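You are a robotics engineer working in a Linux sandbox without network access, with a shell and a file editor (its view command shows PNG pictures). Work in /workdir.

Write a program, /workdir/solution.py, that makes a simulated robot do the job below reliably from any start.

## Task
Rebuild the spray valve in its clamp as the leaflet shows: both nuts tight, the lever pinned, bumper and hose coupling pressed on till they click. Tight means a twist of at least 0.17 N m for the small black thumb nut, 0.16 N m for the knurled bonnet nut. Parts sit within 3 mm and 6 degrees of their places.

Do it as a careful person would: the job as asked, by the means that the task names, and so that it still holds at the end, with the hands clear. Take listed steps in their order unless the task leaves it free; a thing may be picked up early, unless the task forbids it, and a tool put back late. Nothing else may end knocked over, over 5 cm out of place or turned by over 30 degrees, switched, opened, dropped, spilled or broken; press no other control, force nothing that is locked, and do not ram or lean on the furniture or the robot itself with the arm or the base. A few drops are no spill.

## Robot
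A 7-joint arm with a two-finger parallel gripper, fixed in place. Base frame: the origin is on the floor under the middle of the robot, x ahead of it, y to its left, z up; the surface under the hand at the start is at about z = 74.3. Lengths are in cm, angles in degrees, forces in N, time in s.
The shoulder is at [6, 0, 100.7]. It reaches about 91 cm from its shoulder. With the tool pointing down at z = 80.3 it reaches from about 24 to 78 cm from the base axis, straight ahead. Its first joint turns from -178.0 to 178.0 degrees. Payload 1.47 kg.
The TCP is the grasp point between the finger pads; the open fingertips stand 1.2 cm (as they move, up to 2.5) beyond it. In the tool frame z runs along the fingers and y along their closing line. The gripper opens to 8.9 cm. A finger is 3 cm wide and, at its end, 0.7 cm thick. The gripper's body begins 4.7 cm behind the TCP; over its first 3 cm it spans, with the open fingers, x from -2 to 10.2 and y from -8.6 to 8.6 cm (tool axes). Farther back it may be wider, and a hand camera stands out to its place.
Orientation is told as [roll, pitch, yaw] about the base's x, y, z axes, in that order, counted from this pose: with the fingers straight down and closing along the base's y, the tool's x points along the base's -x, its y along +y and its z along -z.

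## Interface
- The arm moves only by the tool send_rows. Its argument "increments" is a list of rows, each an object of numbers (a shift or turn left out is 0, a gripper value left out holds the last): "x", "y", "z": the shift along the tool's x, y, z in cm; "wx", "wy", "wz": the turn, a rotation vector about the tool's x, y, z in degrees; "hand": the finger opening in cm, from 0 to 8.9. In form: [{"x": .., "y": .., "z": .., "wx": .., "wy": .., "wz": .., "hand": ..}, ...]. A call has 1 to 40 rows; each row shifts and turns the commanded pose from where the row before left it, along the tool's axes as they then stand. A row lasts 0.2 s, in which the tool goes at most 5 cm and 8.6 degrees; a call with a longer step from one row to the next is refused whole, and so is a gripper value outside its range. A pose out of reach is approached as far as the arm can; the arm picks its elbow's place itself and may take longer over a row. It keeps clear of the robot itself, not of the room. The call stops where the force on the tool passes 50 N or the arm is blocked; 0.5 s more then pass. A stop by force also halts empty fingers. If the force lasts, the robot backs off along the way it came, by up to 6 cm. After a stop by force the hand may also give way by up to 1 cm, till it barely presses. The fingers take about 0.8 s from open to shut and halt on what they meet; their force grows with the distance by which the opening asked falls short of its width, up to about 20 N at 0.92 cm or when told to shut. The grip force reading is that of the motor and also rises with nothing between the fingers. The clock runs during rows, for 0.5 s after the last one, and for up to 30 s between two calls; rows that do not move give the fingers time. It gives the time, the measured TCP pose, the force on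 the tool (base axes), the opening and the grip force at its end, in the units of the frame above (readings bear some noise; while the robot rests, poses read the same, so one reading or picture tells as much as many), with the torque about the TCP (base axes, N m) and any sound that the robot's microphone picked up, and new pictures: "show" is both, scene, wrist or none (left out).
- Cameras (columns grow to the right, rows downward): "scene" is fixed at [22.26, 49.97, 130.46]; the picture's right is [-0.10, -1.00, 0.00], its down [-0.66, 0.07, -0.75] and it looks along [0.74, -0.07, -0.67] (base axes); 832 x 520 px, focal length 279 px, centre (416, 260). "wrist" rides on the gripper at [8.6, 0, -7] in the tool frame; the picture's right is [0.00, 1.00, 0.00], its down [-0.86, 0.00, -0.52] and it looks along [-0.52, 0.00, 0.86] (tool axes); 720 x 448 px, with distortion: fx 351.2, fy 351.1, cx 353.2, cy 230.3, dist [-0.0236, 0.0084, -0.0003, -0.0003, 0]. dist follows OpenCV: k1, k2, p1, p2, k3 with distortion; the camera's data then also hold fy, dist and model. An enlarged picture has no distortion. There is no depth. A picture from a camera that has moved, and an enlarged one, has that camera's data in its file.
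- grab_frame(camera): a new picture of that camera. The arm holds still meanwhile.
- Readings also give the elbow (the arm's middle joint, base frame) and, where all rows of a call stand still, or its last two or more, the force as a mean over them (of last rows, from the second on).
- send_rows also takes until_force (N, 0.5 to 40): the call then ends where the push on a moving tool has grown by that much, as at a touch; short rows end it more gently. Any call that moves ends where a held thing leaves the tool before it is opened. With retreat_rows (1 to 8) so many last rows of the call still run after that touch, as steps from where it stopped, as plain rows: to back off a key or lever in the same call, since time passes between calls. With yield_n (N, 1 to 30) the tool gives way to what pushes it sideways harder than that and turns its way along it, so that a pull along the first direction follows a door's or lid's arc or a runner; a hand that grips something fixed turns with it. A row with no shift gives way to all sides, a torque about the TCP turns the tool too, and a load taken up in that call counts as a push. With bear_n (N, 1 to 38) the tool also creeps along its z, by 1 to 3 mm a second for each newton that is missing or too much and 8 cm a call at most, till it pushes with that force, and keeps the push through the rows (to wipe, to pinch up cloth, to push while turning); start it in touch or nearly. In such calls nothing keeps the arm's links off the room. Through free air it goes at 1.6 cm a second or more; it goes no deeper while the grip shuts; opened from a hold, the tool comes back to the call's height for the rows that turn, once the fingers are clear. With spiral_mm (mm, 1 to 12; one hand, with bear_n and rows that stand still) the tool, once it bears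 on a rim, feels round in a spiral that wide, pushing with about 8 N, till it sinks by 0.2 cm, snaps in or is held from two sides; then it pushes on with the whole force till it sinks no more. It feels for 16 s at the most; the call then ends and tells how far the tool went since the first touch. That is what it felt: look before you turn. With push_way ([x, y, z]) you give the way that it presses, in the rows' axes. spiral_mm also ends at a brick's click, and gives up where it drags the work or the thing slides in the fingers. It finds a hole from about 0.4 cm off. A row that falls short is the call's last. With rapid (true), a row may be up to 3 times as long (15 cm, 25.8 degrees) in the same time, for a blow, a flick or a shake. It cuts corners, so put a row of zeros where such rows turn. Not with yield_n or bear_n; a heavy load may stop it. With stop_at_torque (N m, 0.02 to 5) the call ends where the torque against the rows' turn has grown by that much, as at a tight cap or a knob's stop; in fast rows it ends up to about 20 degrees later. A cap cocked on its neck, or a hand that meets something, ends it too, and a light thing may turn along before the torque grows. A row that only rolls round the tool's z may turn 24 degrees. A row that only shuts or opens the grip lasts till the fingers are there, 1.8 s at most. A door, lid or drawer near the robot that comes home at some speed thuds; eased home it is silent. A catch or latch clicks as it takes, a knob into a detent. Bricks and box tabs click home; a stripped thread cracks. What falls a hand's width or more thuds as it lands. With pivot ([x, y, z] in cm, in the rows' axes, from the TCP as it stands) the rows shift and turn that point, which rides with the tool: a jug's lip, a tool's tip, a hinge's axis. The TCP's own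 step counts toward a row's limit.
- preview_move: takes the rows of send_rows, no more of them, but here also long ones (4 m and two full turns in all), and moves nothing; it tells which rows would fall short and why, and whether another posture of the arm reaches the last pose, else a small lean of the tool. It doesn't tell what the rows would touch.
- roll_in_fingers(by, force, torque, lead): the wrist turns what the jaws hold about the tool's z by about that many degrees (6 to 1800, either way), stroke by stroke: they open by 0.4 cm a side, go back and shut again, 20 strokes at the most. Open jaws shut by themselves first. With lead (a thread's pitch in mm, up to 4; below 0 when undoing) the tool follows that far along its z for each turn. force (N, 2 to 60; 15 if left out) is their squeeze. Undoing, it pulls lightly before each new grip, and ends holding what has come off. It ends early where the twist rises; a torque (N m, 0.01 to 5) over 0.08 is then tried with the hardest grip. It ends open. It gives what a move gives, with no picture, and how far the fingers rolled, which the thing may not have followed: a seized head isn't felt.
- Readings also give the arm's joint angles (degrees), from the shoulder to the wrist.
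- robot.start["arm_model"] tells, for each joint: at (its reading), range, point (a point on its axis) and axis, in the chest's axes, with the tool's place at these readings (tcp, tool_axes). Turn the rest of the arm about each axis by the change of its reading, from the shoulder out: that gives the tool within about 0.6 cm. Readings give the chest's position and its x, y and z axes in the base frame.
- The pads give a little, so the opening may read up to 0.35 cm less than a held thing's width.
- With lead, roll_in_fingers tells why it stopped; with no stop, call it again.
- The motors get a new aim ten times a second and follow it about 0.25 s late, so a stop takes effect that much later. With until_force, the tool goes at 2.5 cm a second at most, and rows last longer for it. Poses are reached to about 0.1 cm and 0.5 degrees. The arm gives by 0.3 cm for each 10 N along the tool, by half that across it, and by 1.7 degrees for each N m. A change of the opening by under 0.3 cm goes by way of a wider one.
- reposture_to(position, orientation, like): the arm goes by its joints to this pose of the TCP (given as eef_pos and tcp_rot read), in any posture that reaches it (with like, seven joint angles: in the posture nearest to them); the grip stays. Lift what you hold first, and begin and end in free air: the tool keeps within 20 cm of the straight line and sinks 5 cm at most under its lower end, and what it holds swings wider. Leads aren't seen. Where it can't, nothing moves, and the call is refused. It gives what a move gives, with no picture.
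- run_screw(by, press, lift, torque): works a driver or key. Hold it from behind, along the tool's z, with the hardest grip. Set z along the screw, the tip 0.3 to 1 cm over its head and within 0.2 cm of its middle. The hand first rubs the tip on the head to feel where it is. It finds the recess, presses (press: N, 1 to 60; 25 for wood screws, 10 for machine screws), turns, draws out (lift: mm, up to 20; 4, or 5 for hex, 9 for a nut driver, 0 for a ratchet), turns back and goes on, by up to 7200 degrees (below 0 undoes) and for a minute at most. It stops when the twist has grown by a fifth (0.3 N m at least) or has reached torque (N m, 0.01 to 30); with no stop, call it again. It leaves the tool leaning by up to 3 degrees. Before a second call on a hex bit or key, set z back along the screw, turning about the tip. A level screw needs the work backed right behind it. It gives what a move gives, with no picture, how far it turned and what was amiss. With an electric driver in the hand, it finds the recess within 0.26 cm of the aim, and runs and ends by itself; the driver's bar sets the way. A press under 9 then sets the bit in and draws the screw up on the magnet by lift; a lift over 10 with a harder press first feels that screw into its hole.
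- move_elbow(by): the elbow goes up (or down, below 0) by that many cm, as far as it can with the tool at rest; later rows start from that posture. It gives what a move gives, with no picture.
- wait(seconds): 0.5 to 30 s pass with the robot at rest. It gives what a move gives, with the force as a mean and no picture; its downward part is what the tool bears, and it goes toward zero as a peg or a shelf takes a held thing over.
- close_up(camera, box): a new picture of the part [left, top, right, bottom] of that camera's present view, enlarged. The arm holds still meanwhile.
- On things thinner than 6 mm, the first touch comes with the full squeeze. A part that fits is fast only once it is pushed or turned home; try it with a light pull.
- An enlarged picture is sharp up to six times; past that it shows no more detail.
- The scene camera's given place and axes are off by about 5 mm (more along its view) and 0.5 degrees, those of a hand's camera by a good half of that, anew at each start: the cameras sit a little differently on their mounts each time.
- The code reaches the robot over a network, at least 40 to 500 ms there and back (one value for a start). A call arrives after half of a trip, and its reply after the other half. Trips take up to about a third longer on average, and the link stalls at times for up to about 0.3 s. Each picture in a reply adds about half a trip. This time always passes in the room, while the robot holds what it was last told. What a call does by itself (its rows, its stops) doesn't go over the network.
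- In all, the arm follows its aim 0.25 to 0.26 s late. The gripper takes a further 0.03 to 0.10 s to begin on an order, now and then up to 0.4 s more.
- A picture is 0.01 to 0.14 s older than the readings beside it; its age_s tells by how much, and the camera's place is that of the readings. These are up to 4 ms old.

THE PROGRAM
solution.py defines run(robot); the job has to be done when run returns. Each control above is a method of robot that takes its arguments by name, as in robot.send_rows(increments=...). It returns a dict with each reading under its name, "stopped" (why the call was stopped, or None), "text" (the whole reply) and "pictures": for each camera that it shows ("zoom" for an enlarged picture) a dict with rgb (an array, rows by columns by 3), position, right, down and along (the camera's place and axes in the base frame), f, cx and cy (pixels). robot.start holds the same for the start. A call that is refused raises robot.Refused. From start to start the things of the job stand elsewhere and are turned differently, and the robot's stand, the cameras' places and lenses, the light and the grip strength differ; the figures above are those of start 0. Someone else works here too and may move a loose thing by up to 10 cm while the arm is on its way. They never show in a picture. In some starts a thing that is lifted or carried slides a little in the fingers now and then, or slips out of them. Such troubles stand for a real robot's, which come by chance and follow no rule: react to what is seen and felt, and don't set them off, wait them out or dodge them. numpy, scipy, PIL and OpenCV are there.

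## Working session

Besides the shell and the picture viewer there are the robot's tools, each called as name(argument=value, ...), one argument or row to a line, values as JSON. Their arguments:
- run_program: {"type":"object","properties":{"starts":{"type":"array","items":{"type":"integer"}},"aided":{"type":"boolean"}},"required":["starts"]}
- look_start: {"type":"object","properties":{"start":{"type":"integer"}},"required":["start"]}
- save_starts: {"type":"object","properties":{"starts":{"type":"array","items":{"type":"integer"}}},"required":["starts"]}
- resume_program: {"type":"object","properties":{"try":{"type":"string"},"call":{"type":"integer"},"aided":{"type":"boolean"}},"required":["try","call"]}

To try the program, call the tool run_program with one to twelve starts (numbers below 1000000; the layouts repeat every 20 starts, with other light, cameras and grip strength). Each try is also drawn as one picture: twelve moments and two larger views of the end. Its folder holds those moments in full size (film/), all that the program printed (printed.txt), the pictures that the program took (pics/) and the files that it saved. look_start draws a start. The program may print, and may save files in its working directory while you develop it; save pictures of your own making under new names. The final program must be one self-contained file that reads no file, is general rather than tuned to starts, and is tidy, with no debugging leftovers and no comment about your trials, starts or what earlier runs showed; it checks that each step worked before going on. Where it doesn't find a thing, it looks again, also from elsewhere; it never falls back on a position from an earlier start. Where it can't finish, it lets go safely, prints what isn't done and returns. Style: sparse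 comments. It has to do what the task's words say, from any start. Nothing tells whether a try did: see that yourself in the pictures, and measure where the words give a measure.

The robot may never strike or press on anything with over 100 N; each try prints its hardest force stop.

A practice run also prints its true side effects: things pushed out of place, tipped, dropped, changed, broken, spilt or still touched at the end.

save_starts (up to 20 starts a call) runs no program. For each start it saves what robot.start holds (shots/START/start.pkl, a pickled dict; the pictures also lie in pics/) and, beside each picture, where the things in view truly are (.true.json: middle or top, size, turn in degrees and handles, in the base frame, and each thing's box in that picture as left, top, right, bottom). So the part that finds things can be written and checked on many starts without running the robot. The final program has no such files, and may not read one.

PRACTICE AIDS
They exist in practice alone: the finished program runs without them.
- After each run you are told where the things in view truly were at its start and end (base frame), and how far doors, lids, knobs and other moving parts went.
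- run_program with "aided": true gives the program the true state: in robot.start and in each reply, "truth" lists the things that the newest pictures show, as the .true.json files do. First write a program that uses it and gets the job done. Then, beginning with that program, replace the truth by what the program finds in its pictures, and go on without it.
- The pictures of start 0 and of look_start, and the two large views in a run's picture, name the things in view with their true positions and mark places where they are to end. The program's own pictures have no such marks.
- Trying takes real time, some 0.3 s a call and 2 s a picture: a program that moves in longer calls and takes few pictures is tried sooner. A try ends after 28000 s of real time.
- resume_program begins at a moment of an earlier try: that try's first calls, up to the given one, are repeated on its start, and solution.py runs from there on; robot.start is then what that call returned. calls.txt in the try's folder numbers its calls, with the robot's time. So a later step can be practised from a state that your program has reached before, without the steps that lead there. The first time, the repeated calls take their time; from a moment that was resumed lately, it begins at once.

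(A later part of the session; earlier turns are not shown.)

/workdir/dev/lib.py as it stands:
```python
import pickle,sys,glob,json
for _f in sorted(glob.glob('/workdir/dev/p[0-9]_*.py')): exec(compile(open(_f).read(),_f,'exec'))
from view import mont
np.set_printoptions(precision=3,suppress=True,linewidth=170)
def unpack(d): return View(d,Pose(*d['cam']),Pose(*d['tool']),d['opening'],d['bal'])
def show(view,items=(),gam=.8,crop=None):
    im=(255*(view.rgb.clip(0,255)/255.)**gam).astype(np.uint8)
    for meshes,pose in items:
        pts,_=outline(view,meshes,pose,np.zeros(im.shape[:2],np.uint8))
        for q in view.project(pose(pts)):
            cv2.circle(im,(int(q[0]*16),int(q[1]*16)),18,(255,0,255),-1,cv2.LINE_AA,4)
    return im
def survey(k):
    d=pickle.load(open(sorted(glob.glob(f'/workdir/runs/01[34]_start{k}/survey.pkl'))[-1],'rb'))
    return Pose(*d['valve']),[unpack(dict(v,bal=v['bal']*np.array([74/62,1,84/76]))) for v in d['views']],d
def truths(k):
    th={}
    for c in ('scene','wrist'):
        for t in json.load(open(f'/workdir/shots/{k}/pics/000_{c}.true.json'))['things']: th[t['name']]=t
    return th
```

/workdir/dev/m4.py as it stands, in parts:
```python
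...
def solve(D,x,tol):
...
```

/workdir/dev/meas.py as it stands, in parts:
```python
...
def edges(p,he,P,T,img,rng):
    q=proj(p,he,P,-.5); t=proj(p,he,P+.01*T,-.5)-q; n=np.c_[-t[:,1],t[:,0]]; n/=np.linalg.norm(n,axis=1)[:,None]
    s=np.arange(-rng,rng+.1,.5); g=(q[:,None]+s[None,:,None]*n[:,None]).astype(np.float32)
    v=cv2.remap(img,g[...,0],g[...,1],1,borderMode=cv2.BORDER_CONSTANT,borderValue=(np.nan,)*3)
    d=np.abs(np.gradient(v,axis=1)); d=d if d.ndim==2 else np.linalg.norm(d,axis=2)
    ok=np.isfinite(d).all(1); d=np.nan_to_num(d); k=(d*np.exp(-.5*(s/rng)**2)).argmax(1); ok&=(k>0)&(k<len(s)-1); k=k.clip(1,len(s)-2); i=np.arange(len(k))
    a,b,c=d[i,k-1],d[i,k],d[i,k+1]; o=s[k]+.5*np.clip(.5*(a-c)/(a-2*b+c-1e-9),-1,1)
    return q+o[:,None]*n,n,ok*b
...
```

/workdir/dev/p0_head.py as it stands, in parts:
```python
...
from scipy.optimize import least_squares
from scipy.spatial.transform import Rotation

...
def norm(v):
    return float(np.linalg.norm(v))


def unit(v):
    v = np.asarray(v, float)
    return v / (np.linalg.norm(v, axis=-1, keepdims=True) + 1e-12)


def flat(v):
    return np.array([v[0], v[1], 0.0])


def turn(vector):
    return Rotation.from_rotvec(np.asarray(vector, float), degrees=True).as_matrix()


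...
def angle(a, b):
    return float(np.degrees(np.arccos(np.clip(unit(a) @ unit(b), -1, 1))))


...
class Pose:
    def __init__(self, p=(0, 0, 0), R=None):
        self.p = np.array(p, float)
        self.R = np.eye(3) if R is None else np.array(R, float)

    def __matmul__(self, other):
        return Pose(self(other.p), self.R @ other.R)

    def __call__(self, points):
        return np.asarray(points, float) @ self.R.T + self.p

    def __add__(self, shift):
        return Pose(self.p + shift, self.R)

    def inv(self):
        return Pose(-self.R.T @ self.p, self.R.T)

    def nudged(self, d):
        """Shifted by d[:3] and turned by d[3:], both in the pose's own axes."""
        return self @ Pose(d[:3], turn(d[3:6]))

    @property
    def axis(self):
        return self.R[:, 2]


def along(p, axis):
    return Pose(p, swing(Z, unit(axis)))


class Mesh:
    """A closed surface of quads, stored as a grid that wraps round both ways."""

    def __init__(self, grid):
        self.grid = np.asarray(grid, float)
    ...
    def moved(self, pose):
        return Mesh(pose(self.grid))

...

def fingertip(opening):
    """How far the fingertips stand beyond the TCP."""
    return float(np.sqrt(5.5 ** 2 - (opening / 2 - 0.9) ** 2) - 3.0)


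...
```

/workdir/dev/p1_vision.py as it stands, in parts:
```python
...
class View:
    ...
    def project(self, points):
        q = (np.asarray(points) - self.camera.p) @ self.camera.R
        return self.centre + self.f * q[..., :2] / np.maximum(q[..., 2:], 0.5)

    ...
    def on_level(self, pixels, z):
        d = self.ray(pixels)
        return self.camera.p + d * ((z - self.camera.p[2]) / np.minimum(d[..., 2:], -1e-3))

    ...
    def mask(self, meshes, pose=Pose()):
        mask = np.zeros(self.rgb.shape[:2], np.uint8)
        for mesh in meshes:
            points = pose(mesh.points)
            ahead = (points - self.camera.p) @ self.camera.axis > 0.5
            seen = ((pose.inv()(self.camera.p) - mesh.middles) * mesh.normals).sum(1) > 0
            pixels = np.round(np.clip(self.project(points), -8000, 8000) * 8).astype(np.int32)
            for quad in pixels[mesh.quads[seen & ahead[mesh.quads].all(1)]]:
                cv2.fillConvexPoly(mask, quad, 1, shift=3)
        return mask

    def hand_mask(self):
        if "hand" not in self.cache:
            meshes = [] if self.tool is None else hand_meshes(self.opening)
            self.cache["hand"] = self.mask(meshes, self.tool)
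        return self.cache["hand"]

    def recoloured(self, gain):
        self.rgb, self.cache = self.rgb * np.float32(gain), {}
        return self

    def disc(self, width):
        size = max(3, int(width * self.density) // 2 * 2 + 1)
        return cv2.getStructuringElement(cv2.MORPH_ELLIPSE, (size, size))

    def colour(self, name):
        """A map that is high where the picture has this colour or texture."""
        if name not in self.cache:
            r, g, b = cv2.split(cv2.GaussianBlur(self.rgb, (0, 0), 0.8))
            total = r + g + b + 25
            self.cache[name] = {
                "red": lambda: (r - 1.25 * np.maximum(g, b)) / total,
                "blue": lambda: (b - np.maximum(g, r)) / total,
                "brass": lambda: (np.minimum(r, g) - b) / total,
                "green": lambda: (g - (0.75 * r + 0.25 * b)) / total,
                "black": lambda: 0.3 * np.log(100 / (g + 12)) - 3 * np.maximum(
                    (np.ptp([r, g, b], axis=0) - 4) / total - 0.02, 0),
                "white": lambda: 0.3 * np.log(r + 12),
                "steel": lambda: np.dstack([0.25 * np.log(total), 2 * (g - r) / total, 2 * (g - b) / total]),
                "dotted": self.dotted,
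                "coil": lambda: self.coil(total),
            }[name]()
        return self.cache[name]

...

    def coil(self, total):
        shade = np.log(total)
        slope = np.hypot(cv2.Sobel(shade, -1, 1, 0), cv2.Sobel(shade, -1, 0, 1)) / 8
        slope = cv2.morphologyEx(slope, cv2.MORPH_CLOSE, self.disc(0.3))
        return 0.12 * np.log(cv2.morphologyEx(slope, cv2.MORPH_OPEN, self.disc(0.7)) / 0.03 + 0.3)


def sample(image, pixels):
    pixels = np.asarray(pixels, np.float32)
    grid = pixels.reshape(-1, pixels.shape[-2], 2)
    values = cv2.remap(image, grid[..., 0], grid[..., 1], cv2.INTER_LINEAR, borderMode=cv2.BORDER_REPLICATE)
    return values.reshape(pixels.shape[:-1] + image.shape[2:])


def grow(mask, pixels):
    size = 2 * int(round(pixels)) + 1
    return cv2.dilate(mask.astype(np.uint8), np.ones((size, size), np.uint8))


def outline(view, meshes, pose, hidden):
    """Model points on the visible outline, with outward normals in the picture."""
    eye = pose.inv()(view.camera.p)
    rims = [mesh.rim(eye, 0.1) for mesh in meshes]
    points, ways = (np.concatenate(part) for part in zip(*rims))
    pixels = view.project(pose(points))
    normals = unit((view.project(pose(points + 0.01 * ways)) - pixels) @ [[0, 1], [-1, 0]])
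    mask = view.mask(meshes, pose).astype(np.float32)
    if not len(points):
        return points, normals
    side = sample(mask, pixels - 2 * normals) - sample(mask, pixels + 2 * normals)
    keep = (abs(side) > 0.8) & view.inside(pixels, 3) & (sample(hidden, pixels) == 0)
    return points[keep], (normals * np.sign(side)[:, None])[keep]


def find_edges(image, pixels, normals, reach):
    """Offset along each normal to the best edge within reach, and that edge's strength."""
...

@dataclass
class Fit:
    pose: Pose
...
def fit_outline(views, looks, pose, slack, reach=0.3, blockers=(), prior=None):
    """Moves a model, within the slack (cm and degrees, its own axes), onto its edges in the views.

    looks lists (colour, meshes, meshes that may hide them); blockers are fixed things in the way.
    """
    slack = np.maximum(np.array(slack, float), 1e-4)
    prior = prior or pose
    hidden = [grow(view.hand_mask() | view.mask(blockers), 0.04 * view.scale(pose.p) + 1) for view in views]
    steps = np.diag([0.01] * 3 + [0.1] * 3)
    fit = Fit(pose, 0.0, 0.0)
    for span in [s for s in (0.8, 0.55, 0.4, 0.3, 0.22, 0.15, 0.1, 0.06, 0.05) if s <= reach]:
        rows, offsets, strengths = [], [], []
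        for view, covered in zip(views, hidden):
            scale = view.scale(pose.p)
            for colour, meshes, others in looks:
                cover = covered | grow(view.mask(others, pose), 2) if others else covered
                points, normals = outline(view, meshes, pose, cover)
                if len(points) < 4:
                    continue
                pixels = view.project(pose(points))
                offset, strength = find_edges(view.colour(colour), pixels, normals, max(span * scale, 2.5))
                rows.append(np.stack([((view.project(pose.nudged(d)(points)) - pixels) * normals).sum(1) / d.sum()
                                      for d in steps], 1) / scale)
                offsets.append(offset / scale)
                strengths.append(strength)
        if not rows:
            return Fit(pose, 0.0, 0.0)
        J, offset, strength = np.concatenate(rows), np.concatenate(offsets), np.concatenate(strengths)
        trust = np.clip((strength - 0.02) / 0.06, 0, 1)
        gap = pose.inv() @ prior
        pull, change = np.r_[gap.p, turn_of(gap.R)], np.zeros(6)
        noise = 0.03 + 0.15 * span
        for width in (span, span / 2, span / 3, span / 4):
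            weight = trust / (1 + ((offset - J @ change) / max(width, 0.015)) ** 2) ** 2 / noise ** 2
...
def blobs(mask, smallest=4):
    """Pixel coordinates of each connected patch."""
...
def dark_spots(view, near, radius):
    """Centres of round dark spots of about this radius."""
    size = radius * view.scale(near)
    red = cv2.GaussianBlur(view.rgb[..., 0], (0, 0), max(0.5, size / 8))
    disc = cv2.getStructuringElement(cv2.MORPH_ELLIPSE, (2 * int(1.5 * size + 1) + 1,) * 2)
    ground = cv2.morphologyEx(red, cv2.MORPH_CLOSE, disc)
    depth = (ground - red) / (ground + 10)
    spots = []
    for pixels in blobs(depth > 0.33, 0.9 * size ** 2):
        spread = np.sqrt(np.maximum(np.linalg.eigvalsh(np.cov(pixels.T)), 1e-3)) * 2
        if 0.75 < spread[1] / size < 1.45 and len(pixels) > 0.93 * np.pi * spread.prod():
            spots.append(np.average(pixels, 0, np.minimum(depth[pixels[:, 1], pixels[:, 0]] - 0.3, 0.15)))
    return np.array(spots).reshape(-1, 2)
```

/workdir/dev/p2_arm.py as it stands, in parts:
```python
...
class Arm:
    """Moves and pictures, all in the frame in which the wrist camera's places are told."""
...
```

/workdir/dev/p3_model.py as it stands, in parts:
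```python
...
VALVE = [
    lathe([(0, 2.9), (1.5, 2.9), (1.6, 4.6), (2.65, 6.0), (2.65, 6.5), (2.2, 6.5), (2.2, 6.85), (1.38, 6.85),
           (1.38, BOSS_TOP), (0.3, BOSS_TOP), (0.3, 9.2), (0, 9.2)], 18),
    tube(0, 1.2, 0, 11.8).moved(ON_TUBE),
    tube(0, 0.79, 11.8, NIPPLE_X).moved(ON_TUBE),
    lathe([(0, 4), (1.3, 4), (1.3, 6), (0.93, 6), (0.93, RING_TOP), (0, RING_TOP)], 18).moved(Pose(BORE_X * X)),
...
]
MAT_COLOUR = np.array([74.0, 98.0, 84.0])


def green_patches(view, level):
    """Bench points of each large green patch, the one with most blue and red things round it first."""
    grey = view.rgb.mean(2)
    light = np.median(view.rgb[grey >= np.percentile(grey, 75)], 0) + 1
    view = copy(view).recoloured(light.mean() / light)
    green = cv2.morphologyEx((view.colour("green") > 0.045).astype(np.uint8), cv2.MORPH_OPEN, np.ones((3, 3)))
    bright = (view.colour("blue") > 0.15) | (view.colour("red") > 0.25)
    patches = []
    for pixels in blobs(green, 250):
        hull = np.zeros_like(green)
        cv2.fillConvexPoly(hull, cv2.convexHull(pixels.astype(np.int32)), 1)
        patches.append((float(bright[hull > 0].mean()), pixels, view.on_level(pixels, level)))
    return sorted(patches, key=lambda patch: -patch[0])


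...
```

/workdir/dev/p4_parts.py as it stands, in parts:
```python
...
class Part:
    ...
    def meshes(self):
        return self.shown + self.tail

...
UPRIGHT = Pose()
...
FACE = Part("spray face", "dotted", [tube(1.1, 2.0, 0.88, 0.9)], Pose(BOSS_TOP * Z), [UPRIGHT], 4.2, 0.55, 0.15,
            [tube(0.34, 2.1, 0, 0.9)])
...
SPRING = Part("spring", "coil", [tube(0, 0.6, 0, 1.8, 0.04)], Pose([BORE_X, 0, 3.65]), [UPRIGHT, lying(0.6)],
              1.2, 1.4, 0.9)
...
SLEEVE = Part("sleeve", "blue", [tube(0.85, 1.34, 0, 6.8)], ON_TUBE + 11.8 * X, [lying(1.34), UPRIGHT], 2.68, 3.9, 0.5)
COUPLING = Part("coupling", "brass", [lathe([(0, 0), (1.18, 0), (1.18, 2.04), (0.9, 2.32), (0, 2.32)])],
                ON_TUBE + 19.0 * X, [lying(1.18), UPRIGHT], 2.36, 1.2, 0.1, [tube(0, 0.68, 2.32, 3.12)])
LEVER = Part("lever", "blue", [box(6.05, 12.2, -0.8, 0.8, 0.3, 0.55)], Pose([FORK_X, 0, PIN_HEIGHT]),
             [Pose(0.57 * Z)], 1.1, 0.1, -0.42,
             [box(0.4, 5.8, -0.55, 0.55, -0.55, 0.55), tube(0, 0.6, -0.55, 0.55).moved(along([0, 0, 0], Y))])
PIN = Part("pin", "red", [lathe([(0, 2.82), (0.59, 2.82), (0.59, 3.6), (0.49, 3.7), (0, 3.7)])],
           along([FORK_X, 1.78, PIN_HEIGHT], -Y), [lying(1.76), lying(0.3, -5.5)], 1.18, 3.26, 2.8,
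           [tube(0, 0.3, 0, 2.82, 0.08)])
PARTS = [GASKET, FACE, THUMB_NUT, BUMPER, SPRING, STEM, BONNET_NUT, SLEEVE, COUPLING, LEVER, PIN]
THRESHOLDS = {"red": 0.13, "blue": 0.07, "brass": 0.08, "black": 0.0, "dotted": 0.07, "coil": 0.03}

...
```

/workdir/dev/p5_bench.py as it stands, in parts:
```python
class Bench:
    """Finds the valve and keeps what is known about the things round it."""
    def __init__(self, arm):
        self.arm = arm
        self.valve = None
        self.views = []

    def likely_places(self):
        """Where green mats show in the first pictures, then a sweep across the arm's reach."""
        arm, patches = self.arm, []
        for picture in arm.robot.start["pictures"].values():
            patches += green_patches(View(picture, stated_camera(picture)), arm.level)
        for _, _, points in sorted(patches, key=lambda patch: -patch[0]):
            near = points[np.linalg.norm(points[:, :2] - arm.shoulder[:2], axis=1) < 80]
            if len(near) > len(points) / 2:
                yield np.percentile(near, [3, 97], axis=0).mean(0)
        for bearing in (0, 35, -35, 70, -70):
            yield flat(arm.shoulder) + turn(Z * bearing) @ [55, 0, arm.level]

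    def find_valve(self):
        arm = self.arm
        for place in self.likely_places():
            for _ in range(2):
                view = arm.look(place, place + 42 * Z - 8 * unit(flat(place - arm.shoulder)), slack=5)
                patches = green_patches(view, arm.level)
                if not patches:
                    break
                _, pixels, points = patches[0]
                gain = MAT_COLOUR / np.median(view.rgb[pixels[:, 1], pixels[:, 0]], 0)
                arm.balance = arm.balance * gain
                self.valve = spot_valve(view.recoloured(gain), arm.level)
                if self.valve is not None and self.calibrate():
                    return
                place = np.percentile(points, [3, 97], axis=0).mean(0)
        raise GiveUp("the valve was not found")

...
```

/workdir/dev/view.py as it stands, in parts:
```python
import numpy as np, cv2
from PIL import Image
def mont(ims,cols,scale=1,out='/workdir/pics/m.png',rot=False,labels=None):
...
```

```bash
cd /workdir/dev; python3 - <<'E'
s=open('p1_vision.py').read()
s=s.replace("mask = np.zeros(self.rgb.shape[:2], np.uint8)","mask = np.zeros(self.size[::-1], np.uint8)")
s=s.replace('''    def hand_mask(self):''','''    def window(self, image, point, half):
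        """The geometry of a square cut-out round the point, and that cut-out of the image."""
        cut, side = copy(self), 2 * int(half * self.scale(point)) + 1
        corner = np.round(self.project(point)) - side // 2
        cut.centre, cut.size = self.centre - corner, np.array([side, side])
        return cut, cv2.warpAffine(image, np.c_[np.eye(2), -corner], (side, side), flags=cv2.INTER_NEAREST)

    def hand_mask(self):''')
a=s.index('    def coil(self'); b=s.index('def sample(')
s=s[:a]+'''    def coil(self, total):
        dx, dy = (cv2.Sobel(np.log(total), -1, *order) / 8 for order in ((1, 0), (0, 1)))
        xx, xy, yy = (cv2.GaussianBlur(m, (0, 0), 0.22 * self.density) for m in (dx * dx, dx * dy, dy * dy))
        return np.sqrt(np.maximum((xx + yy) / 2 - np.hypot((xx - yy) / 2, xy), 0))

    def wire(self, total):
        slope = np.hypot(*(cv2.Sobel(np.log(total), -1, *order) / 8 for order in ((1, 0), (0, 1))))
        slope = cv2.morphologyEx(slope, cv2.MORPH_CLOSE, self.disc(0.3))
        return 0.12 * np.log(cv2.morphologyEx(slope, cv2.MORPH_OPEN, self.disc(0.5)) + 0.01)


'''+s[b:]
s=s.replace('''                "coil": lambda: self.coil(total),
''','''                "coil": lambda: self.coil(total),
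                "wire": lambda: self.wire(total),
''').replace('''                "white": lambda: 0.3 * np.log(r + 12),
''','')
s=s.replace('''                cover = covered | grow(view.mask(others, pose), 2) if others else covered
                points, normals = outline(view, meshes, pose, cover)
                if len(points) < 4:
                    continue
                pixels = view.project(pose(points))
                offset, strength = find_edges(view.colour(colour), pixels, normals, max(span * scale, 2.5))
''','''                cover = covered | grow(view.mask(others, pose), 2) if others else covered
                if colour == "dots":
                    points, normals, offset, strength = dot_offsets(view, meshes, pose)
                else:
                    points, normals = outline(view, meshes, pose, cover)
                if len(points) < 4:
                    continue
                pixels = view.project(pose(points))
                if colour != "dots":
                    offset, strength = find_edges(view.colour(colour), pixels, normals, max(span * scale, 2.5))
''')
s=s.replace('''@dataclass
class Fit:''','''def dot_offsets(view, rings, pose):
    """Like outline and find_edges, for small dots that lie on rings (radius, height)."""
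    if "dots" not in view.cache:
        view.cache["dots"] = dark_spots(view, pose.p, 0.075)
    spots, (radii, heights) = view.cache["dots"], np.array(rings).T
    eye, rays = pose.inv()(view.camera.p), view.ray(spots) @ pose.R
    hits = (eye + rays * (heights[0] - eye[2]) / rays[:, 2:]) * [1, 1, 0]
    gaps = abs(np.linalg.norm(hits, axis=1)[:, None] - radii)
    near = gaps.min(1) < 0.3
    points = (unit(hits) * radii[gaps.argmin(1), None] + heights[0] * Z)[near]
    pixels = view.project(pose(points))
    normals = unit((view.project(pose(points + 0.01 * np.cross(Z, points))) - pixels) @ [[0, 1], [-1, 0]])
    offset = ((spots[near] - pixels) * normals).sum(1)
    return tuple(np.repeat(a, 3, 0) for a in (points, normals, offset, np.ones(len(points))))


@dataclass
class Fit:''')
s=s.replace('''    mask = view.mask(meshes, pose).astype(np.float32)
    if not len(points):
        return points, normals
''','''    if not len(points):
        return points, normals
    mask = view.mask(meshes, pose)
''').replace("side = sample(mask, pixels - 2 * normals) - sample(mask, pixels + 2 * normals)","side = 1.0 * sample(mask, pixels - 2 * normals) - sample(mask, pixels + 2 * normals)")
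open('p1_vision.py','w').write(s)
s=open('p4_parts.py').read()
s=s[:s.index('THRESHOLDS = ')]
s=s.replace('''    @property
    def centre(self):
        points = np.concatenate([mesh.points for mesh in self.shown])
        return (points.min(0) + points.max(0)) / 2
''','''    @property
    def looks(self):
        if self.colour == "dotted":
            return [("dots", [(1.35, 0.9), (1.75, 0.9)], [])]
        if self.colour == "coil":
            return [("wire", self.shown, [])]
        return [(self.colour, self.shown, self.tail)]

    def __post_init__(self):
        points = np.concatenate([mesh.points for mesh in self.shown])
        self.centre = (points.min(0) + points.max(0)) / 2
        self.radius = np.linalg.norm(points - self.centre, axis=1).max()
''')
s+='''THRESHOLDS = {"red": 0.13, "blue": 0.07, "brass": 0.08, "black": 0.0, "dotted": 0.07, "coil": 0.016}


def match(view, signs, part, pose, reach):
    """Slides the part's shape over a map (1 its colour, 0 hidden, -1 other): score, share in sight, shift."""
    middle = pose(part.centre)
    if not view.inside(view.project(middle)) or (middle - view.camera.p) @ view.camera.axis < 5:
        return 0.0, 0.0, np.zeros(3)
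    cut, signs = view.window(signs, middle, 1.25 * part.radius + 0.5 + reach)
    scale, mask = view.scale(middle), cut.mask(part.shown, pose)
    halo = grow(mask, 0.5 * scale) - grow(mask, 0.2 * scale)
    pad = int(reach * scale) + 1
    inside, outside = (np.float32(m / max(m.sum(), 1))[pad:-pad, pad:-pad] for m in (mask, halo))
    score = (cv2.matchTemplate(signs, inside, cv2.TM_CCORR)
             - 1.5 * cv2.matchTemplate(np.maximum(signs, 0), outside, cv2.TM_CCORR))
    place = cv2.minMaxLoc(cv2.GaussianBlur(score, (0, 0), 0.05 * scale))[3]
    shift = view.on_level(view.project(middle) + place - pad, middle[2]) - middle
    return float(score[place[::-1]]), float(abs(signs[mask > 0]).mean()), shift


def tail_shows(view, part, pose, hidden):
    """Evidence, from 0 to 1, that the part's steel end lies where this pose puts it."""
    scale, shades = view.scale(pose.p), view.colour("steel")
    hidden = hidden | grow(view.mask(part.shown, pose), 0.15 * scale)
    points, normals = outline(view, part.tail, pose, hidden)
    mask = view.mask(part.tail, pose)
    around = (grow(mask, scale) > grow(mask, 0.4 * scale)) & (hidden == 0)
    if len(points) < 8 or not around.any() or not (mask > hidden).any():
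        return None
    _, strength = find_edges(shades, view.project(pose(points)), normals, max(0.12 * scale, 1.5))
    unlike = np.median(np.linalg.norm(shades[mask > hidden] - np.median(shades[around], 0), axis=1))
    return 0.65 * float((strength > 0.04).mean()) + 0.35 * min(float(unlike) / 0.15, 1)


def guesses(view, signs, part, bench):
    """For each patch of the part's colour and each way of lying, the pose that suits it best."""
    for pixels in blobs(signs > 0, 0.3 * view.density ** 2):
        ground = view.on_level(pixels.mean(0), bench.valve.p[2] + 1)
        if not bench.holds(ground):
            continue
        for rest in part.rests:
            options = []
            for yaw in [0] if rest is UPRIGHT else range(0, 180, 15):
                pose = Pose(bench.level_at(ground) * Z, bench.valve.R @ turn(Z * yaw)) @ rest
                middle = pose(part.centre)
                pose = pose + (view.on_level(pixels.mean(0), middle[2]) - middle)
                area = view.window(signs, pose(part.centre), part.radius + 1)[0].mask(part.shown, pose).sum()
                if not 0.3 * area < len(pixels) < 4 * area:
                    break
                score, _, shift = match(view, signs, part, pose, 0.3 + 0.3 * part.radius)
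                options.append((score, pose + shift))
            score, pose = max(options, key=lambda option: option[0], default=(0, None))
            if score > 0.25:
                yield score, rest, pose


def search(views, part, bench, blockers):
    """Where the part may be lying, as (score, pose), the likeliest first."""
    hidden = [grow(view.mask(blockers) | view.hand_mask(), 0.25 * view.density) for view in views]
    signs = [np.float32(np.where(covered, 0, 2 * (view.colour(part.colour) > THRESHOLDS[part.colour]) - 1))
             for view, covered in zip(views, hidden)]
    tried, found = [], []
    options = [option for view, sign in zip(views, signs) for option in guesses(view, sign, part, bench)]
    for _, rest, pose in sorted(options, key=lambda option: -option[0]):
        middle = pose(part.centre)
        if any(rest is way and norm(middle - place) < 0.5 and abs(np.trace(pose.R.T @ R) - 1) > 1.97
               for way, place, R in tried):
            continue
        tried.append((rest, middle, pose.R))
        score, seen, shifts = map(np.array, zip(*(match(view, sign, part, pose, 0.3 + 0.2 * part.radius)
                                                  for view, sign in zip(views, signs))))
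        H, pull = np.diag([1e-3, 1e-3, 0.04]), np.zeros(3)
        for view, weight, shift in zip(views, np.maximum(score, 0) * seen, shifts):
            ray = unit(middle + shift - view.camera.p)
            H, pull = H + weight * (np.eye(3) - np.outer(ray, ray)), pull + weight * (shift - ray * (ray @ shift))
        pose = pose + np.linalg.solve(H, pull)
        score = score @ seen / (seen @ seen + 0.15) - 0.08 * (rest is not part.rests[0])
        ways = [(score, pose)]
        if part.tail and part is not FACE and score > 0.2:
            middle, ways = Pose(pose(part.centre)), []
            for way in (pose, middle @ Pose(R=turn(180 * Z)) @ middle.inv() @ pose):
                shows = [tail_shows(view, part, way, covered) for view, covered in zip(views, hidden)]
                ways.append((score + 0.5 * (np.mean([0.3] + 3 * [s for s in shows if s is not None]) - 0.6), way))
        found += ways
    return sorted([option for option in found if option[0] > 0.2], key=lambda option: -option[0])


'''
open('p4_parts.py','w').write(s)
s=open('p0_head.py').read()
s=s.replace("from scipy.spatial.transform","from scipy.spatial import cKDTree\nfrom scipy.spatial.transform")
s=s.replace('''def fingertip(''','''def cloud(meshes, spacing=0.35):
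    """Points strewn evenly over the meshes."""
    points = []
    for mesh in meshes:
        for a, b, c, d in mesh.points[mesh.quads]:
            s = np.linspace(0, 1, int(max(norm(b - a), norm(c - d)) / spacing) + 2)[:, None, None]
            t = np.linspace(0, 1, int(max(norm(d - a), norm(c - b)) / spacing) + 2)[None, :, None]
            points.append(((a + s * (b - a)) * (1 - t) + (d + s * (c - d)) * t).reshape(-1, 3))
    points = np.concatenate(points)
    return points[np.unique(np.round(points / spacing), axis=0, return_index=True)[1]]


def fingertip(''')
open('p0_head.py','w').write(s)
s=open('p4_parts.py').read()
s=s.replace('''        self.radius = np.linalg.norm(points - self.centre, axis=1).max()
''','''        self.radius = np.linalg.norm(points - self.centre, axis=1).max()
        self.points = cloud(self.meshes)
''')
open('p4_parts.py','w').write(s)
s=open('p5_bench.py').read()
s=s.replace('''        self.views = []

    def likely''','''        self.views = []
        self.mat = None
        self.fixtures = np.zeros((0, 3))
        self.places = {}
        self.seated = []

    def likely''')
s=s.rstrip()+'''
        self.take_stock()

    def holds(self, point):
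        x, y, _ = self.valve.inv()(point)
        return -24 < x < 54 and -34 < y < 17

    def on_mat(self, points, inset=0.0):
        q = self.valve.inv()(points)[..., :2]
        return ((q > self.mat[0] + inset) & (q < self.mat[1] - inset)).all(-1)

    def level_at(self, points):
        return self.valve.p[2] - MAT_THICKNESS * ~self.on_mat(points)

    def blockers(self, but=None):
        """The meshes of the valve and of every other part whose place is known."""
        return [mesh.moved(self.valve) for mesh in VALVE] + [
            mesh.moved(pose) for part, pose in self.places.items() if part is not but for mesh in part.meshes]

    def shows_mat(self, points):
        """For each point, whether some view sees the bare mat behind it."""
        bare = np.zeros(points.shape[:-1], bool)
        for view in self.views:
            pixels = view.project(points)
            ahead = (points - view.camera.p) @ view.camera.axis > 5
            bare |= ahead & view.inside(pixels, 1) & (sample(view.colour("green"), pixels) > 0.04)
        return bare

    def take_stock(self):
        """Maps the mat, the loose parts and whatever else stands on the mat."""
        grid = np.stack(np.meshgrid(np.arange(-24, 54, 0.25), np.arange(-34, 17, 0.25), [0.0]), -1)[:, :, 0]
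        if self.mat is None:
            cells = max(blobs(self.shows_mat(self.valve(grid))), key=len)
            self.mat = np.percentile(grid[cells[:, 1], cells[:, 0], :2], [0.3, 99.7], axis=0) + [[-0.1], [0.1]]
        self.places = {part: self.places[part] for part in self.seated}
        blockers = self.blockers()
        options = [(score, part, pose) for part in PARTS if part not in self.places and part is not SPRING
                   for score, pose in search(self.views, part, self, blockers)]
        for score, part, pose in sorted(options, key=lambda option: -option[0]):
            if part not in self.places and score > 0.35 and not self.taken(part, pose):
                self.places[part] = pose
        if SPRING not in self.places:
            for _, pose in search(self.views, SPRING, self, self.blockers())[:1]:
                self.places[SPRING] = pose
        solid, points = self.on_mat(self.valve(grid), 0.6), []
        for height in (0.05, 0.4, 0.8, 1.3, 1.8, 2.3, 2.8):
            solid &= ~self.shows_mat(self.valve(grid + height * Z))
            points.append(self.valve(grid[solid] + height * Z))
        points = np.concatenate(points)
        known = np.concatenate([self.valve(VALVE_POINTS)] + [pose(part.points) for part, pose in self.places.items()])
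        self.fixtures = points[cKDTree(known[:, :2]).query(points[:, :2])[0] > 0.5]

    def taken(self, part, pose):
        return any(norm(flat(place(other.centre) - pose(part.centre))) < 1.8
                   for other, place in self.places.items() if other is not part and other not in self.seated)


'''
open('p5_bench.py','w').write(s)
s=open('p3_model.py').read()
s=s.replace("MAT_COLOUR = ","VALVE_POINTS = cloud(VALVE)\nMAT_THICKNESS = 0.3\nMAT_COLOUR = ")
open('p3_model.py','w').write(s)
E
cat >> lib.py <<'E'
NAMES=dict(zip(PARTS,['face gasket','spray face','small black thumb nut','rubber bumper','valve spring','valve stem','knurled bonnet nut','grip sleeve','hose coupling','squeeze lever','pivot pin']))
def tcentre(part,pose):
    p=np.concatenate([m.points for m in part.meshes]); return pose((p.min(0)+p.max(0))/2)
def mkbench(k):
    class Rb: start=pickle.load(open(f'/workdir/shots/{k}/start.pkl','rb'))
    b=Bench(Arm(Rb)); b.valve,b.views,d=survey(k); b.arm.level=b.valve.p[2]; return b
E
cat > t1.py <<'E'
from lib import *
import time
def run(k):
    b=mkbench(k); T=truths(k); t0=time.time(); b.take_stock(); dt=time.time()-t0; out=[]
    for part in PARTS:
        t=T.get(NAMES[part]); p=b.places.get(part)
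        if p is None: out.append(part.name+' MISSING')
        elif t:
            e=tcentre(part,p)-t['centre']
            if norm(e)>.45: out.append((part.name,e.round(1).tolist(),round(angle(p.axis,Z))))
            elif part in (COUPLING,PIN) and angle(p.axis,b.valve.R@part.seat.axis)>8: out.append((part.name,'dir',round(angle(p.axis,b.valve.R@part.seat.axis))))
            elif part not in (COUPLING,PIN,SLEEVE) and angle(p.axis,Z)>10: out.append((part.name,'lying'))
    pickle.dump(dict(mat=b.mat,fix=b.fixtures,places={p.name:(q.p,q.R) for p,q in b.places.items()}),open(f'/tmp/stock{k}.pkl','wb'))
    return round(dt),b.mat.ravel().round(1),len(b.fixtures),out
from multiprocessing import Pool
cv2.setNumThreads(1)
ks=[int(a) for a in sys.argv[1:]] or range(20)
for k,o in zip(ks,Pool(2).map(run,ks)): print(k,*o)
E
OPENBLAS_NUM_THREADS=1 python3 t1.py
```

```text
0 19 [-14.8 -19.8  34.8  11.8] 1264 [('spring', [2.6, -10.3, -0.5], 90), ('coupling', 'dir', 15), ('lever', [-0.2, -0.5, -0.1], 0), 'pin MISSING']
1 14 [-14.8 -19.8  35.1  11.8] 1280 ['pin MISSING']
2 16 [-14.8 -19.8  34.8  11.8] 1005 [('spring', 'lying'), 'pin MISSING']
3 17 [-14.8 -19.8  34.8  11.8] 1303 [('spring', 'lying'), 'pin MISSING']
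4 19 [-14.8 -19.8  34.8  11.8] 1146 [('spring', 'lying'), 'pin MISSING']
5 13 [-14.8 -19.8  34.8  11.8] 1347 [('spring', [9.3, -20.2, -0.1], 0), 'pin MISSING']
6 14 [-15.1 -22.4  41.4  12.4] 17515 [('spring', [-6.2, -36.2, -0.1], 0), ('lever', [3.0, 6.0, -0.0], 0), 'pin MISSING']
7 16 [-14.8 -19.8  34.8  11.8] 523 [('spring', [-23.0, 14.6, -0.3], 90)]
8 15 [-14.8 -19.8  34.8  11.8] 1133 ['pin MISSING']
9 18 [-14.8 -19.8  34.8  11.8] 1144 [('lever', [0.4, 0.2, 0.1], 0), 'pin MISSING']
10 16 [-14.8 -19.8  34.8  11.8] 1251 ['pin MISSING']
11 16 [-14.8 -19.8  34.8  11.8] 624 [('spring', [-35.1, 17.2, -0.3], 0), ('coupling', 'dir', 15)]
12 13 [-14.8 -19.8  34.8  11.8] 1158 [('thumb nut', 'lying'), ('bonnet nut', [28.3, -16.1, 0.6], 0), ('coupling', [-28.6, 16.0, -0.8], 90), 'pin MISSING']
13 15 [-14.8 -20.9  34.8  11.8] 3290 [('spring', 'lying'), 'pin MISSING']
14 15 [-14.8 -19.8  34.8  11.8] 1248 [('spring', [-19.9, 7.1, -0.3], 0), 'pin MISSING']
15 15 [-14.8 -19.8  34.8  11.8] 684 []
16 15 [-14.8 -19.8  34.8  11.8] 1202 ['pin MISSING']
17 16 [-14.8 -19.8  34.8  11.8] 532 [('coupling', 'dir', 15)]
18 13 [-14.8 -19.8  34.8  11.8] 1300 [('spring', 'lying'), ('coupling', 'dir', 15), 'pin MISSING']
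19 18 [-14.8 -20.1  34.8  11.8] 1033 [('spring', [5.3, 34.8, -0.1], 90), 'pin MISSING']
```

```bash
cd /workdir/dev; cat > t2.py <<'E'
from lib import *
ims=[]
for k,i in ((6,0),(13,2),(0,1),(14,5)):
    V,vs,d=survey(k); v=vs[i]
    ims+=[show(v),np.clip(v.colour('green')*2500,0,255),np.clip(v.colour('coil')*4000,0,255)]
mont(ims,3,.75)
for k in (0,1,7):
    b=mkbench(k); b.mat=np.array([[-14.8,-19.8],[34.8,11.8]])
    print([(round(s,2),b.valve.inv()(p.p).round(1),(b.valve.R.T@p.axis).round(1)) for s,p in search(b.views,PIN,b,b.blockers())][:4])
E
python3 t2.py
```

```text
[(np.float64(0.21), array([ 21.1, -11.4,   1.7]), array([-0., -1.,  0.]))]
[]
[(np.float64(0.43), array([ 21. , -11.4,   1.6]), array([-0., -1.,  0.])), (np.float64(0.39), array([ 20.8, -11.4,   0.9]), array([-0. , -1. ,  0.1])), (np.float64(0.38), array([ 20.2, -11.5,   1.7]), array([ 0.3, -1. ,  0. ])), (np.float64(0.29), array([ 21. , -17.9,   1.6]), array([0., 1., 0.]))]
```

View /workdir/pics/m.png

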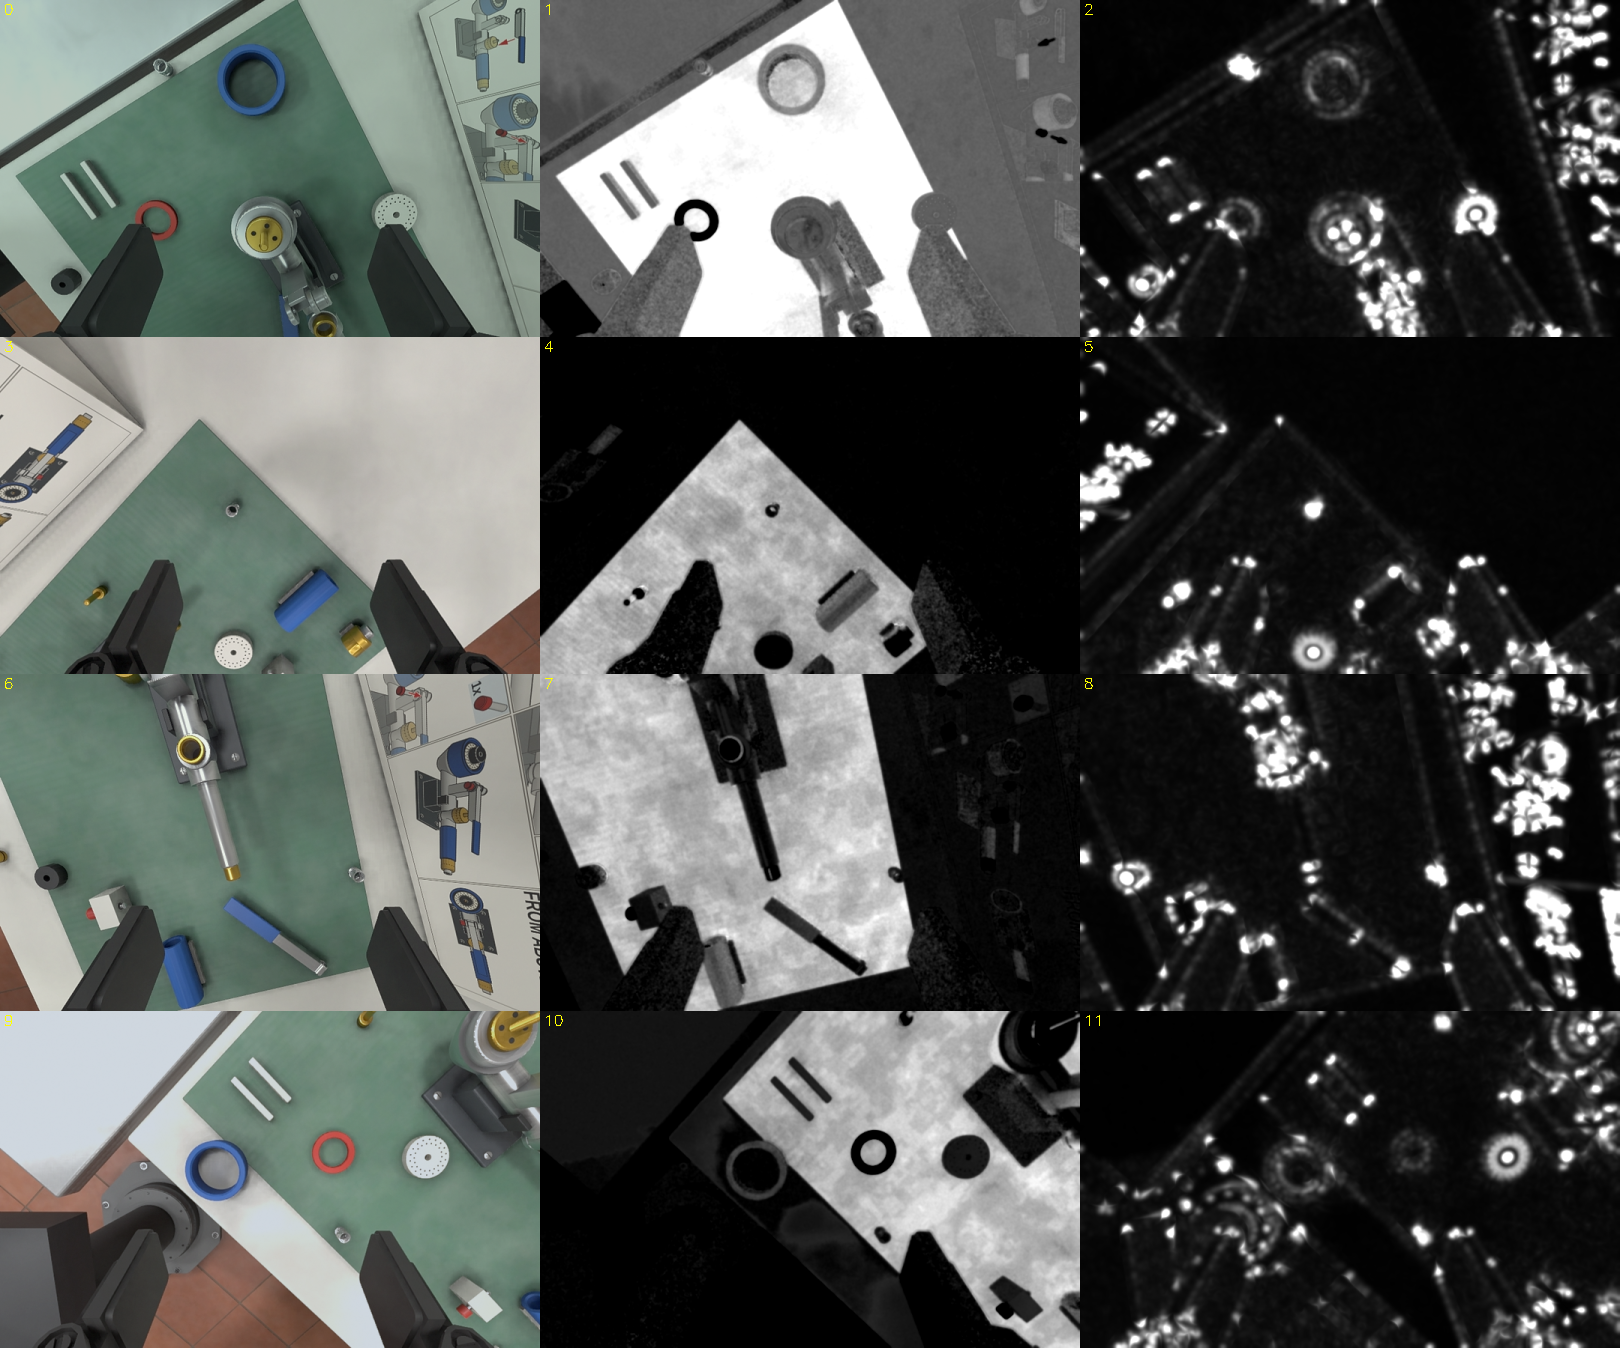

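```bash
cd /workdir/dev; python3 - <<'E'
s=open('p3_model.py').read()
s=s.replace("MAT_COLOUR = np.array([74.0, 98.0, 84.0])","BENCH_COLOUR = np.array([185.0, 182.0, 178.0])")
s=s.replace('''def green_patches(view, level):
    """Bench points of each large green patch, the one with most blue and red things round it first."""
    grey = view.rgb.mean(2)
    light = np.median(view.rgb[grey >= np.percentile(grey, 75)], 0) + 1
    view = copy(view).recoloured(light.mean() / light)
''','''def white_gain(colours):
    """The gain that gives the brightest of these colours the bench's usual white."""
    colours = colours.reshape(-1, 3)
    grey = colours.mean(1)
    return BENCH_COLOUR / (np.median(colours[grey >= np.percentile(grey, 75)], 0) + 1)


def green_patches(view, level):
    """Bench points of each large green patch, the one with most blue and red things in it first."""
    view = copy(view).recoloured(white_gain(view.rgb))
''').replace("patches.append((float(bright[hull > 0].mean()), pixels, view.on_level(pixels, level)))","patches.append((float(bright[hull > 0].mean()), view.on_level(pixels, level)))")
open('p3_model.py','w').write(s)
s=open('p5_bench.py').read()
s=s.replace("for _, _, points in sorted(patches","for _, points in sorted(patches")
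s=s.replace('''                _, pixels, points = patches[0]
                gain = MAT_COLOUR / np.median(view.rgb[pixels[:, 1], pixels[:, 0]], 0)
''','''                gain = white_gain(view.rgb)
''').replace("place = np.percentile(points, [3, 97], axis=0).mean(0)\n        raise","place = np.percentile(patches[0][1], [3, 97], axis=0).mean(0)\n        raise")
s=s.replace('''        self.mat = None
''','''        self.mat = self.front = None
''')
s=s.replace("        return -24 < x < 54 and -34 < y < 17\n","        return self.mat[0, 0] - 4 < x < 54 and self.front - 1.2 < y < 17\n")
a=s.index('    def take_stock'); b=s.index('        self.places = {part: self.places')
s=s[:a]+'''    def map_bench(self):
        """Sets the white balance on the bench top and finds the mat's and the bench's edges."""
        points, colours = self.valve(GRID), []
        for view in self.views:
            pixels = view.project(points)
            colours.append(np.where(view.inside(pixels)[..., None], sample(view.rgb, pixels), 0))
        colours = np.array(colours)
        gain = white_gain(colours[colours.any(-1) & (GRID[..., 0] > -12)])
        self.arm.balance = self.arm.balance * gain
        for view in self.views:
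            view.recoloured(gain)
        green = self.shows_mat(points)
        cells = max(blobs(cv2.morphologyEx(np.uint8(green), cv2.MORPH_OPEN, np.ones((5, 5)))), key=len)
        self.mat = np.percentile(GRID[cells[:, 1], cells[:, 0], :2], [0.3, 99.7], axis=0) + [[-0.1], [0.1]]
        top = green | ((colours * gain).min(-1) > 115).any(0)
        self.front = GRID[top.mean(1) > 0.5, 0, 1].min()

    def take_stock(self):
        """Maps the loose parts and whatever else stands on the mat."""
'''+s[b:]
s=s.replace("        self.take_stock()\n","        if self.mat is None:\n            self.map_bench()\n        self.take_stock()\n")
s=s.replace("self.valve(grid","self.valve(GRID").replace("score > 0.35 and ","")
s="GRID = np.stack(np.meshgrid(np.arange(-24, 54, 0.25), np.arange(-34, 17, 0.25), [0.0]), -1)[:, :, 0]\n\n\n"+s
s=s.replace('''        options = [(score, part, pose) for part in PARTS if part not in self.places and part is not SPRING
                   for score, pose in search(self.views, part, self, blockers)]
''','''        options = [(score, part, fit.pose) for part in PARTS if part not in self.places and part is not SPRING
                   for score, fit in search(self.views, part, self, blockers)]
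''').replace('''            for _, pose in search(self.views, SPRING, self, self.blockers())[:1]:
                self.places[SPRING] = pose
''','''            for _, fit in search(self.views, SPRING, self, self.blockers())[:1]:
                self.places[SPRING] = fit.pose
''')
open('p5_bench.py','w').write(s)
s=open('p4_parts.py').read()
a=s.index('        score = score @ seen'); 
s=s[:a]+'''        score = np.maximum(score, 0) @ seen / (seen @ seen + 0.15) - 0.1 * (rest is not part.rests[0])
        ways = [(score, pose)]
        if part.tail and part is not FACE and score > 0.2:
            middle, ways = Pose(pose(part.centre)), []
            for way in (pose, middle @ Pose(R=turn(180 * Z)) @ middle.inv() @ pose):
                shows = [tail_shows(view, part, way, covered) for view, covered in zip(views, hidden)]
                ways.append((score + 0.5 * (np.mean([0.3] + 3 * [s for s in shows if s is not None]) - 0.5), way))
        found.append(max(ways, key=lambda option: option[0]))
    fits = []
    for score, pose in sorted(found, key=lambda option: -option[0])[:6]:
        if score > 0.2:
            showing = [view for view in views if view.inside(view.project(pose(part.centre)))]
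            fit = fit_part(showing, part, pose, [0.3, 0.3, 0.3, 6, 6, 6 * (part is LEVER)], 0.3, blockers)
            fits.append(((score + fit.quality) / 2, fit))
    return sorted(fits, key=lambda option: -option[0])


def fit_part(views, part, pose, slack, reach, blockers=()):
    """fit_outline, with the slack's turns about the middle of what has the part's colour."""
    shift = Pose(-part.centre)
    looks = [(colour, [(r, z - part.centre[2]) for r, z in meshes] if colour == "dots" else
              [mesh.moved(shift) for mesh in meshes], [mesh.moved(shift) for mesh in others])
             for colour, meshes, others in part.looks]
    fit = fit_outline(views, looks, pose @ shift.inv(), slack, reach, blockers)
    fit.pose = fit.pose @ shift
    return fit


'''
s=s.replace('"""Where the part may be lying, as (score, pose), the likeliest first."""','"""Where the part may be lying, as (score, fit), the likeliest first."""').replace('"coil": 0.016','"coil": 0.02')
open('p4_parts.py','w').write(s)
s=open('p1_vision.py').read()
s=s.replace('''    hidden = [grow(view.hand_mask() | view.mask(blockers), 0.04 * view.scale(pose.p) + 1) for view in views]
''','''    hidden = [grow(view.hidden(blockers), 0.04 * view.scale(pose.p) + 1) for view in views]
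''')
s=s.replace('''    def recoloured(''','''    def hidden(self, blockers):
        if self.cache.get("blockers") is not blockers:
            self.cache.update(blockers=blockers, hidden=self.hand_mask() | self.mask(blockers))
        return self.cache["hidden"]

    def recoloured(''')
open('p1_vision.py','w').write(s)
s=open('p4_parts.py').read()
s=s.replace("grow(view.mask(blockers) | view.hand_mask(), 0.25","grow(view.hidden(blockers), 0.25")
open('p4_parts.py','w').write(s)
s=open('lib.py').read()
s=s.replace("b.arm.level=b.valve.p[2]; return b","b.arm.level=b.valve.p[2]; b.map_bench(); return b")
open('lib.py','w').write(s)
E
sed -i 's/b.mat.ravel().round(1),len/b.mat.ravel().round(1),b.front,len/' t1.py; OPENBLAS_NUM_THREADS=1 python3 t1.py
```

```text
0 15 [-14.8 -19.8  34.8  11.8] -26.5 945 [('bonnet nut', 'lying')]
1 14 [-14.8 -19.8  35.1  11.8] -26.75 835 []
2 15 [-14.8 -19.8  34.8  11.8] -26.75 637 [('gasket', 'lying'), ('bonnet nut', 'lying')]
3 13 [-14.8 -19.8  34.8  11.8] -26.5 884 []
4 18 [-14.8 -19.8  34.8  11.8] -26.5 795 [('bonnet nut', 'lying')]
5 15 [-14.8 -19.8  34.8  11.8] -26.75 1384 [('bonnet nut', 'lying'), 'pin MISSING']
6 14 [-14.8 -19.8  34.8  11.8] -26.5 1254 [('spring', [-6.3, -36.3, -0.2], 17), ('bonnet nut', [-0.2, -0.0, -0.5], 13), ('lever', [2.5, 6.2, -0.1], 3), 'pin MISSING']
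7 16 [-14.8 -19.8  34.8  11.8] -26.5 538 []
8 16 [-14.8 -19.8  34.8  11.8] -26.75 741 [('bonnet nut', 'lying')]
9 18 [-14.8 -19.8  34.8  11.8] -26.75 755 [('bonnet nut', [0.3, 0.2, 0.9], 8)]
10 14 [-14.8 -19.8  34.8  11.8] -26.75 927 [('bonnet nut', [0.0, -0.3, -0.6], 11)]
11 13 [-14.8 -19.8  34.8  11.8] -26.5 524 [('lever', 'lying')]
12 13 [-14.8 -19.8  34.8  11.8] -26.75 802 [('thumb nut', 'lying')]
13 15 [-14.8 -19.8  34.8  11.8] -26.75 774 [('thumb nut', 'lying'), ('spring', 'lying')]
14 15 [-14.8 -19.8  34.8  11.8] -26.75 776 []
15 14 [-14.8 -19.8  34.8  11.8] -26.5 708 [('gasket', 'lying'), ('spring', 'lying'), ('bonnet nut', 'lying')]
16 16 [-14.8 -19.8  34.8  11.8] -26.75 795 []
17 15 [-14.8 -19.8  34.8  11.8] -26.75 546 []
18 12 [-14.8 -19.8  34.8  11.8] -26.75 805 []
19 19 [-14.8 -19.8  34.8  11.8] -26.75 741 [('gasket', 'lying'), ('spring', 'lying'), ('bonnet nut', 'lying'), ('lever', 'lying')]/workdir/dev/p1_vision.py:236: RuntimeWarning: Degrees of freedom <= 0 for slice
  spread = np.sqrt(np.maximum(np.linalg.eigvalsh(np.cov(pixels.T)), 1e-3)) * 2
numpy/lib/_function_base_impl.py:2914: RuntimeWarning: divide by zero encountered in divide
  c *= np.true_divide(1, fact)
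numpy/lib/_function_base_impl.py:2914: RuntimeWarning: invalid value encountered in multiply
  c *= np.true_divide(1, fact)
/workdir/dev/p1_vision.py:236: RuntimeWarning: Degrees of freedom <= 0 for slice
  spread = np.sqrt(np.maximum(np.linalg.eigvalsh(np.cov(pixels.T)), 1e-3)) * 2
numpy/lib/_function_base_impl.py:2914: RuntimeWarning: divide by zero encountered in divide
  c *= np.true_divide(1, fact)
numpy/lib/_function_base_impl.py:2914: RuntimeWarning: invalid value encountered in multiply
  c *= np.true_divide(1, fact)
```

```bash
cd /workdir/dev; sed -i 's/for pixels in blobs(depth > 0.33, 0.9 \* size \*\* 2):/for pixels in blobs(depth > 0.33, max(4, 0.9 * size ** 2)):/' p1_vision.py; python3 -c "
from lib import *
P=pickle.load(open('../runs/009_start6/data.pkl','rb'))
print({k:len(v) for k,v in P.items()})
g=lambda a:(255*(a/255.)**.7)
mont([g(d['z']['rgb']) for n,c in (('knurled bonnet nut',3),('small black thumb nut',2),('grip sleeve',3),('pivot pin',4)) for d in P[n][:c]],4,.62)
"
```

```text
Traceback (most recent call last):
  File "<string>", line 3, in <module>
    P=pickle.load(open('../runs/009_start6/data.pkl','rb'))
                  ~~~~^^^^^^^^^^^^^^^^^^^^^^^^^^^^^^^^^^^^
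FileNotFoundError: [Errno 2] No such file or directory: '../runs/009_start6/data.pkl'
```

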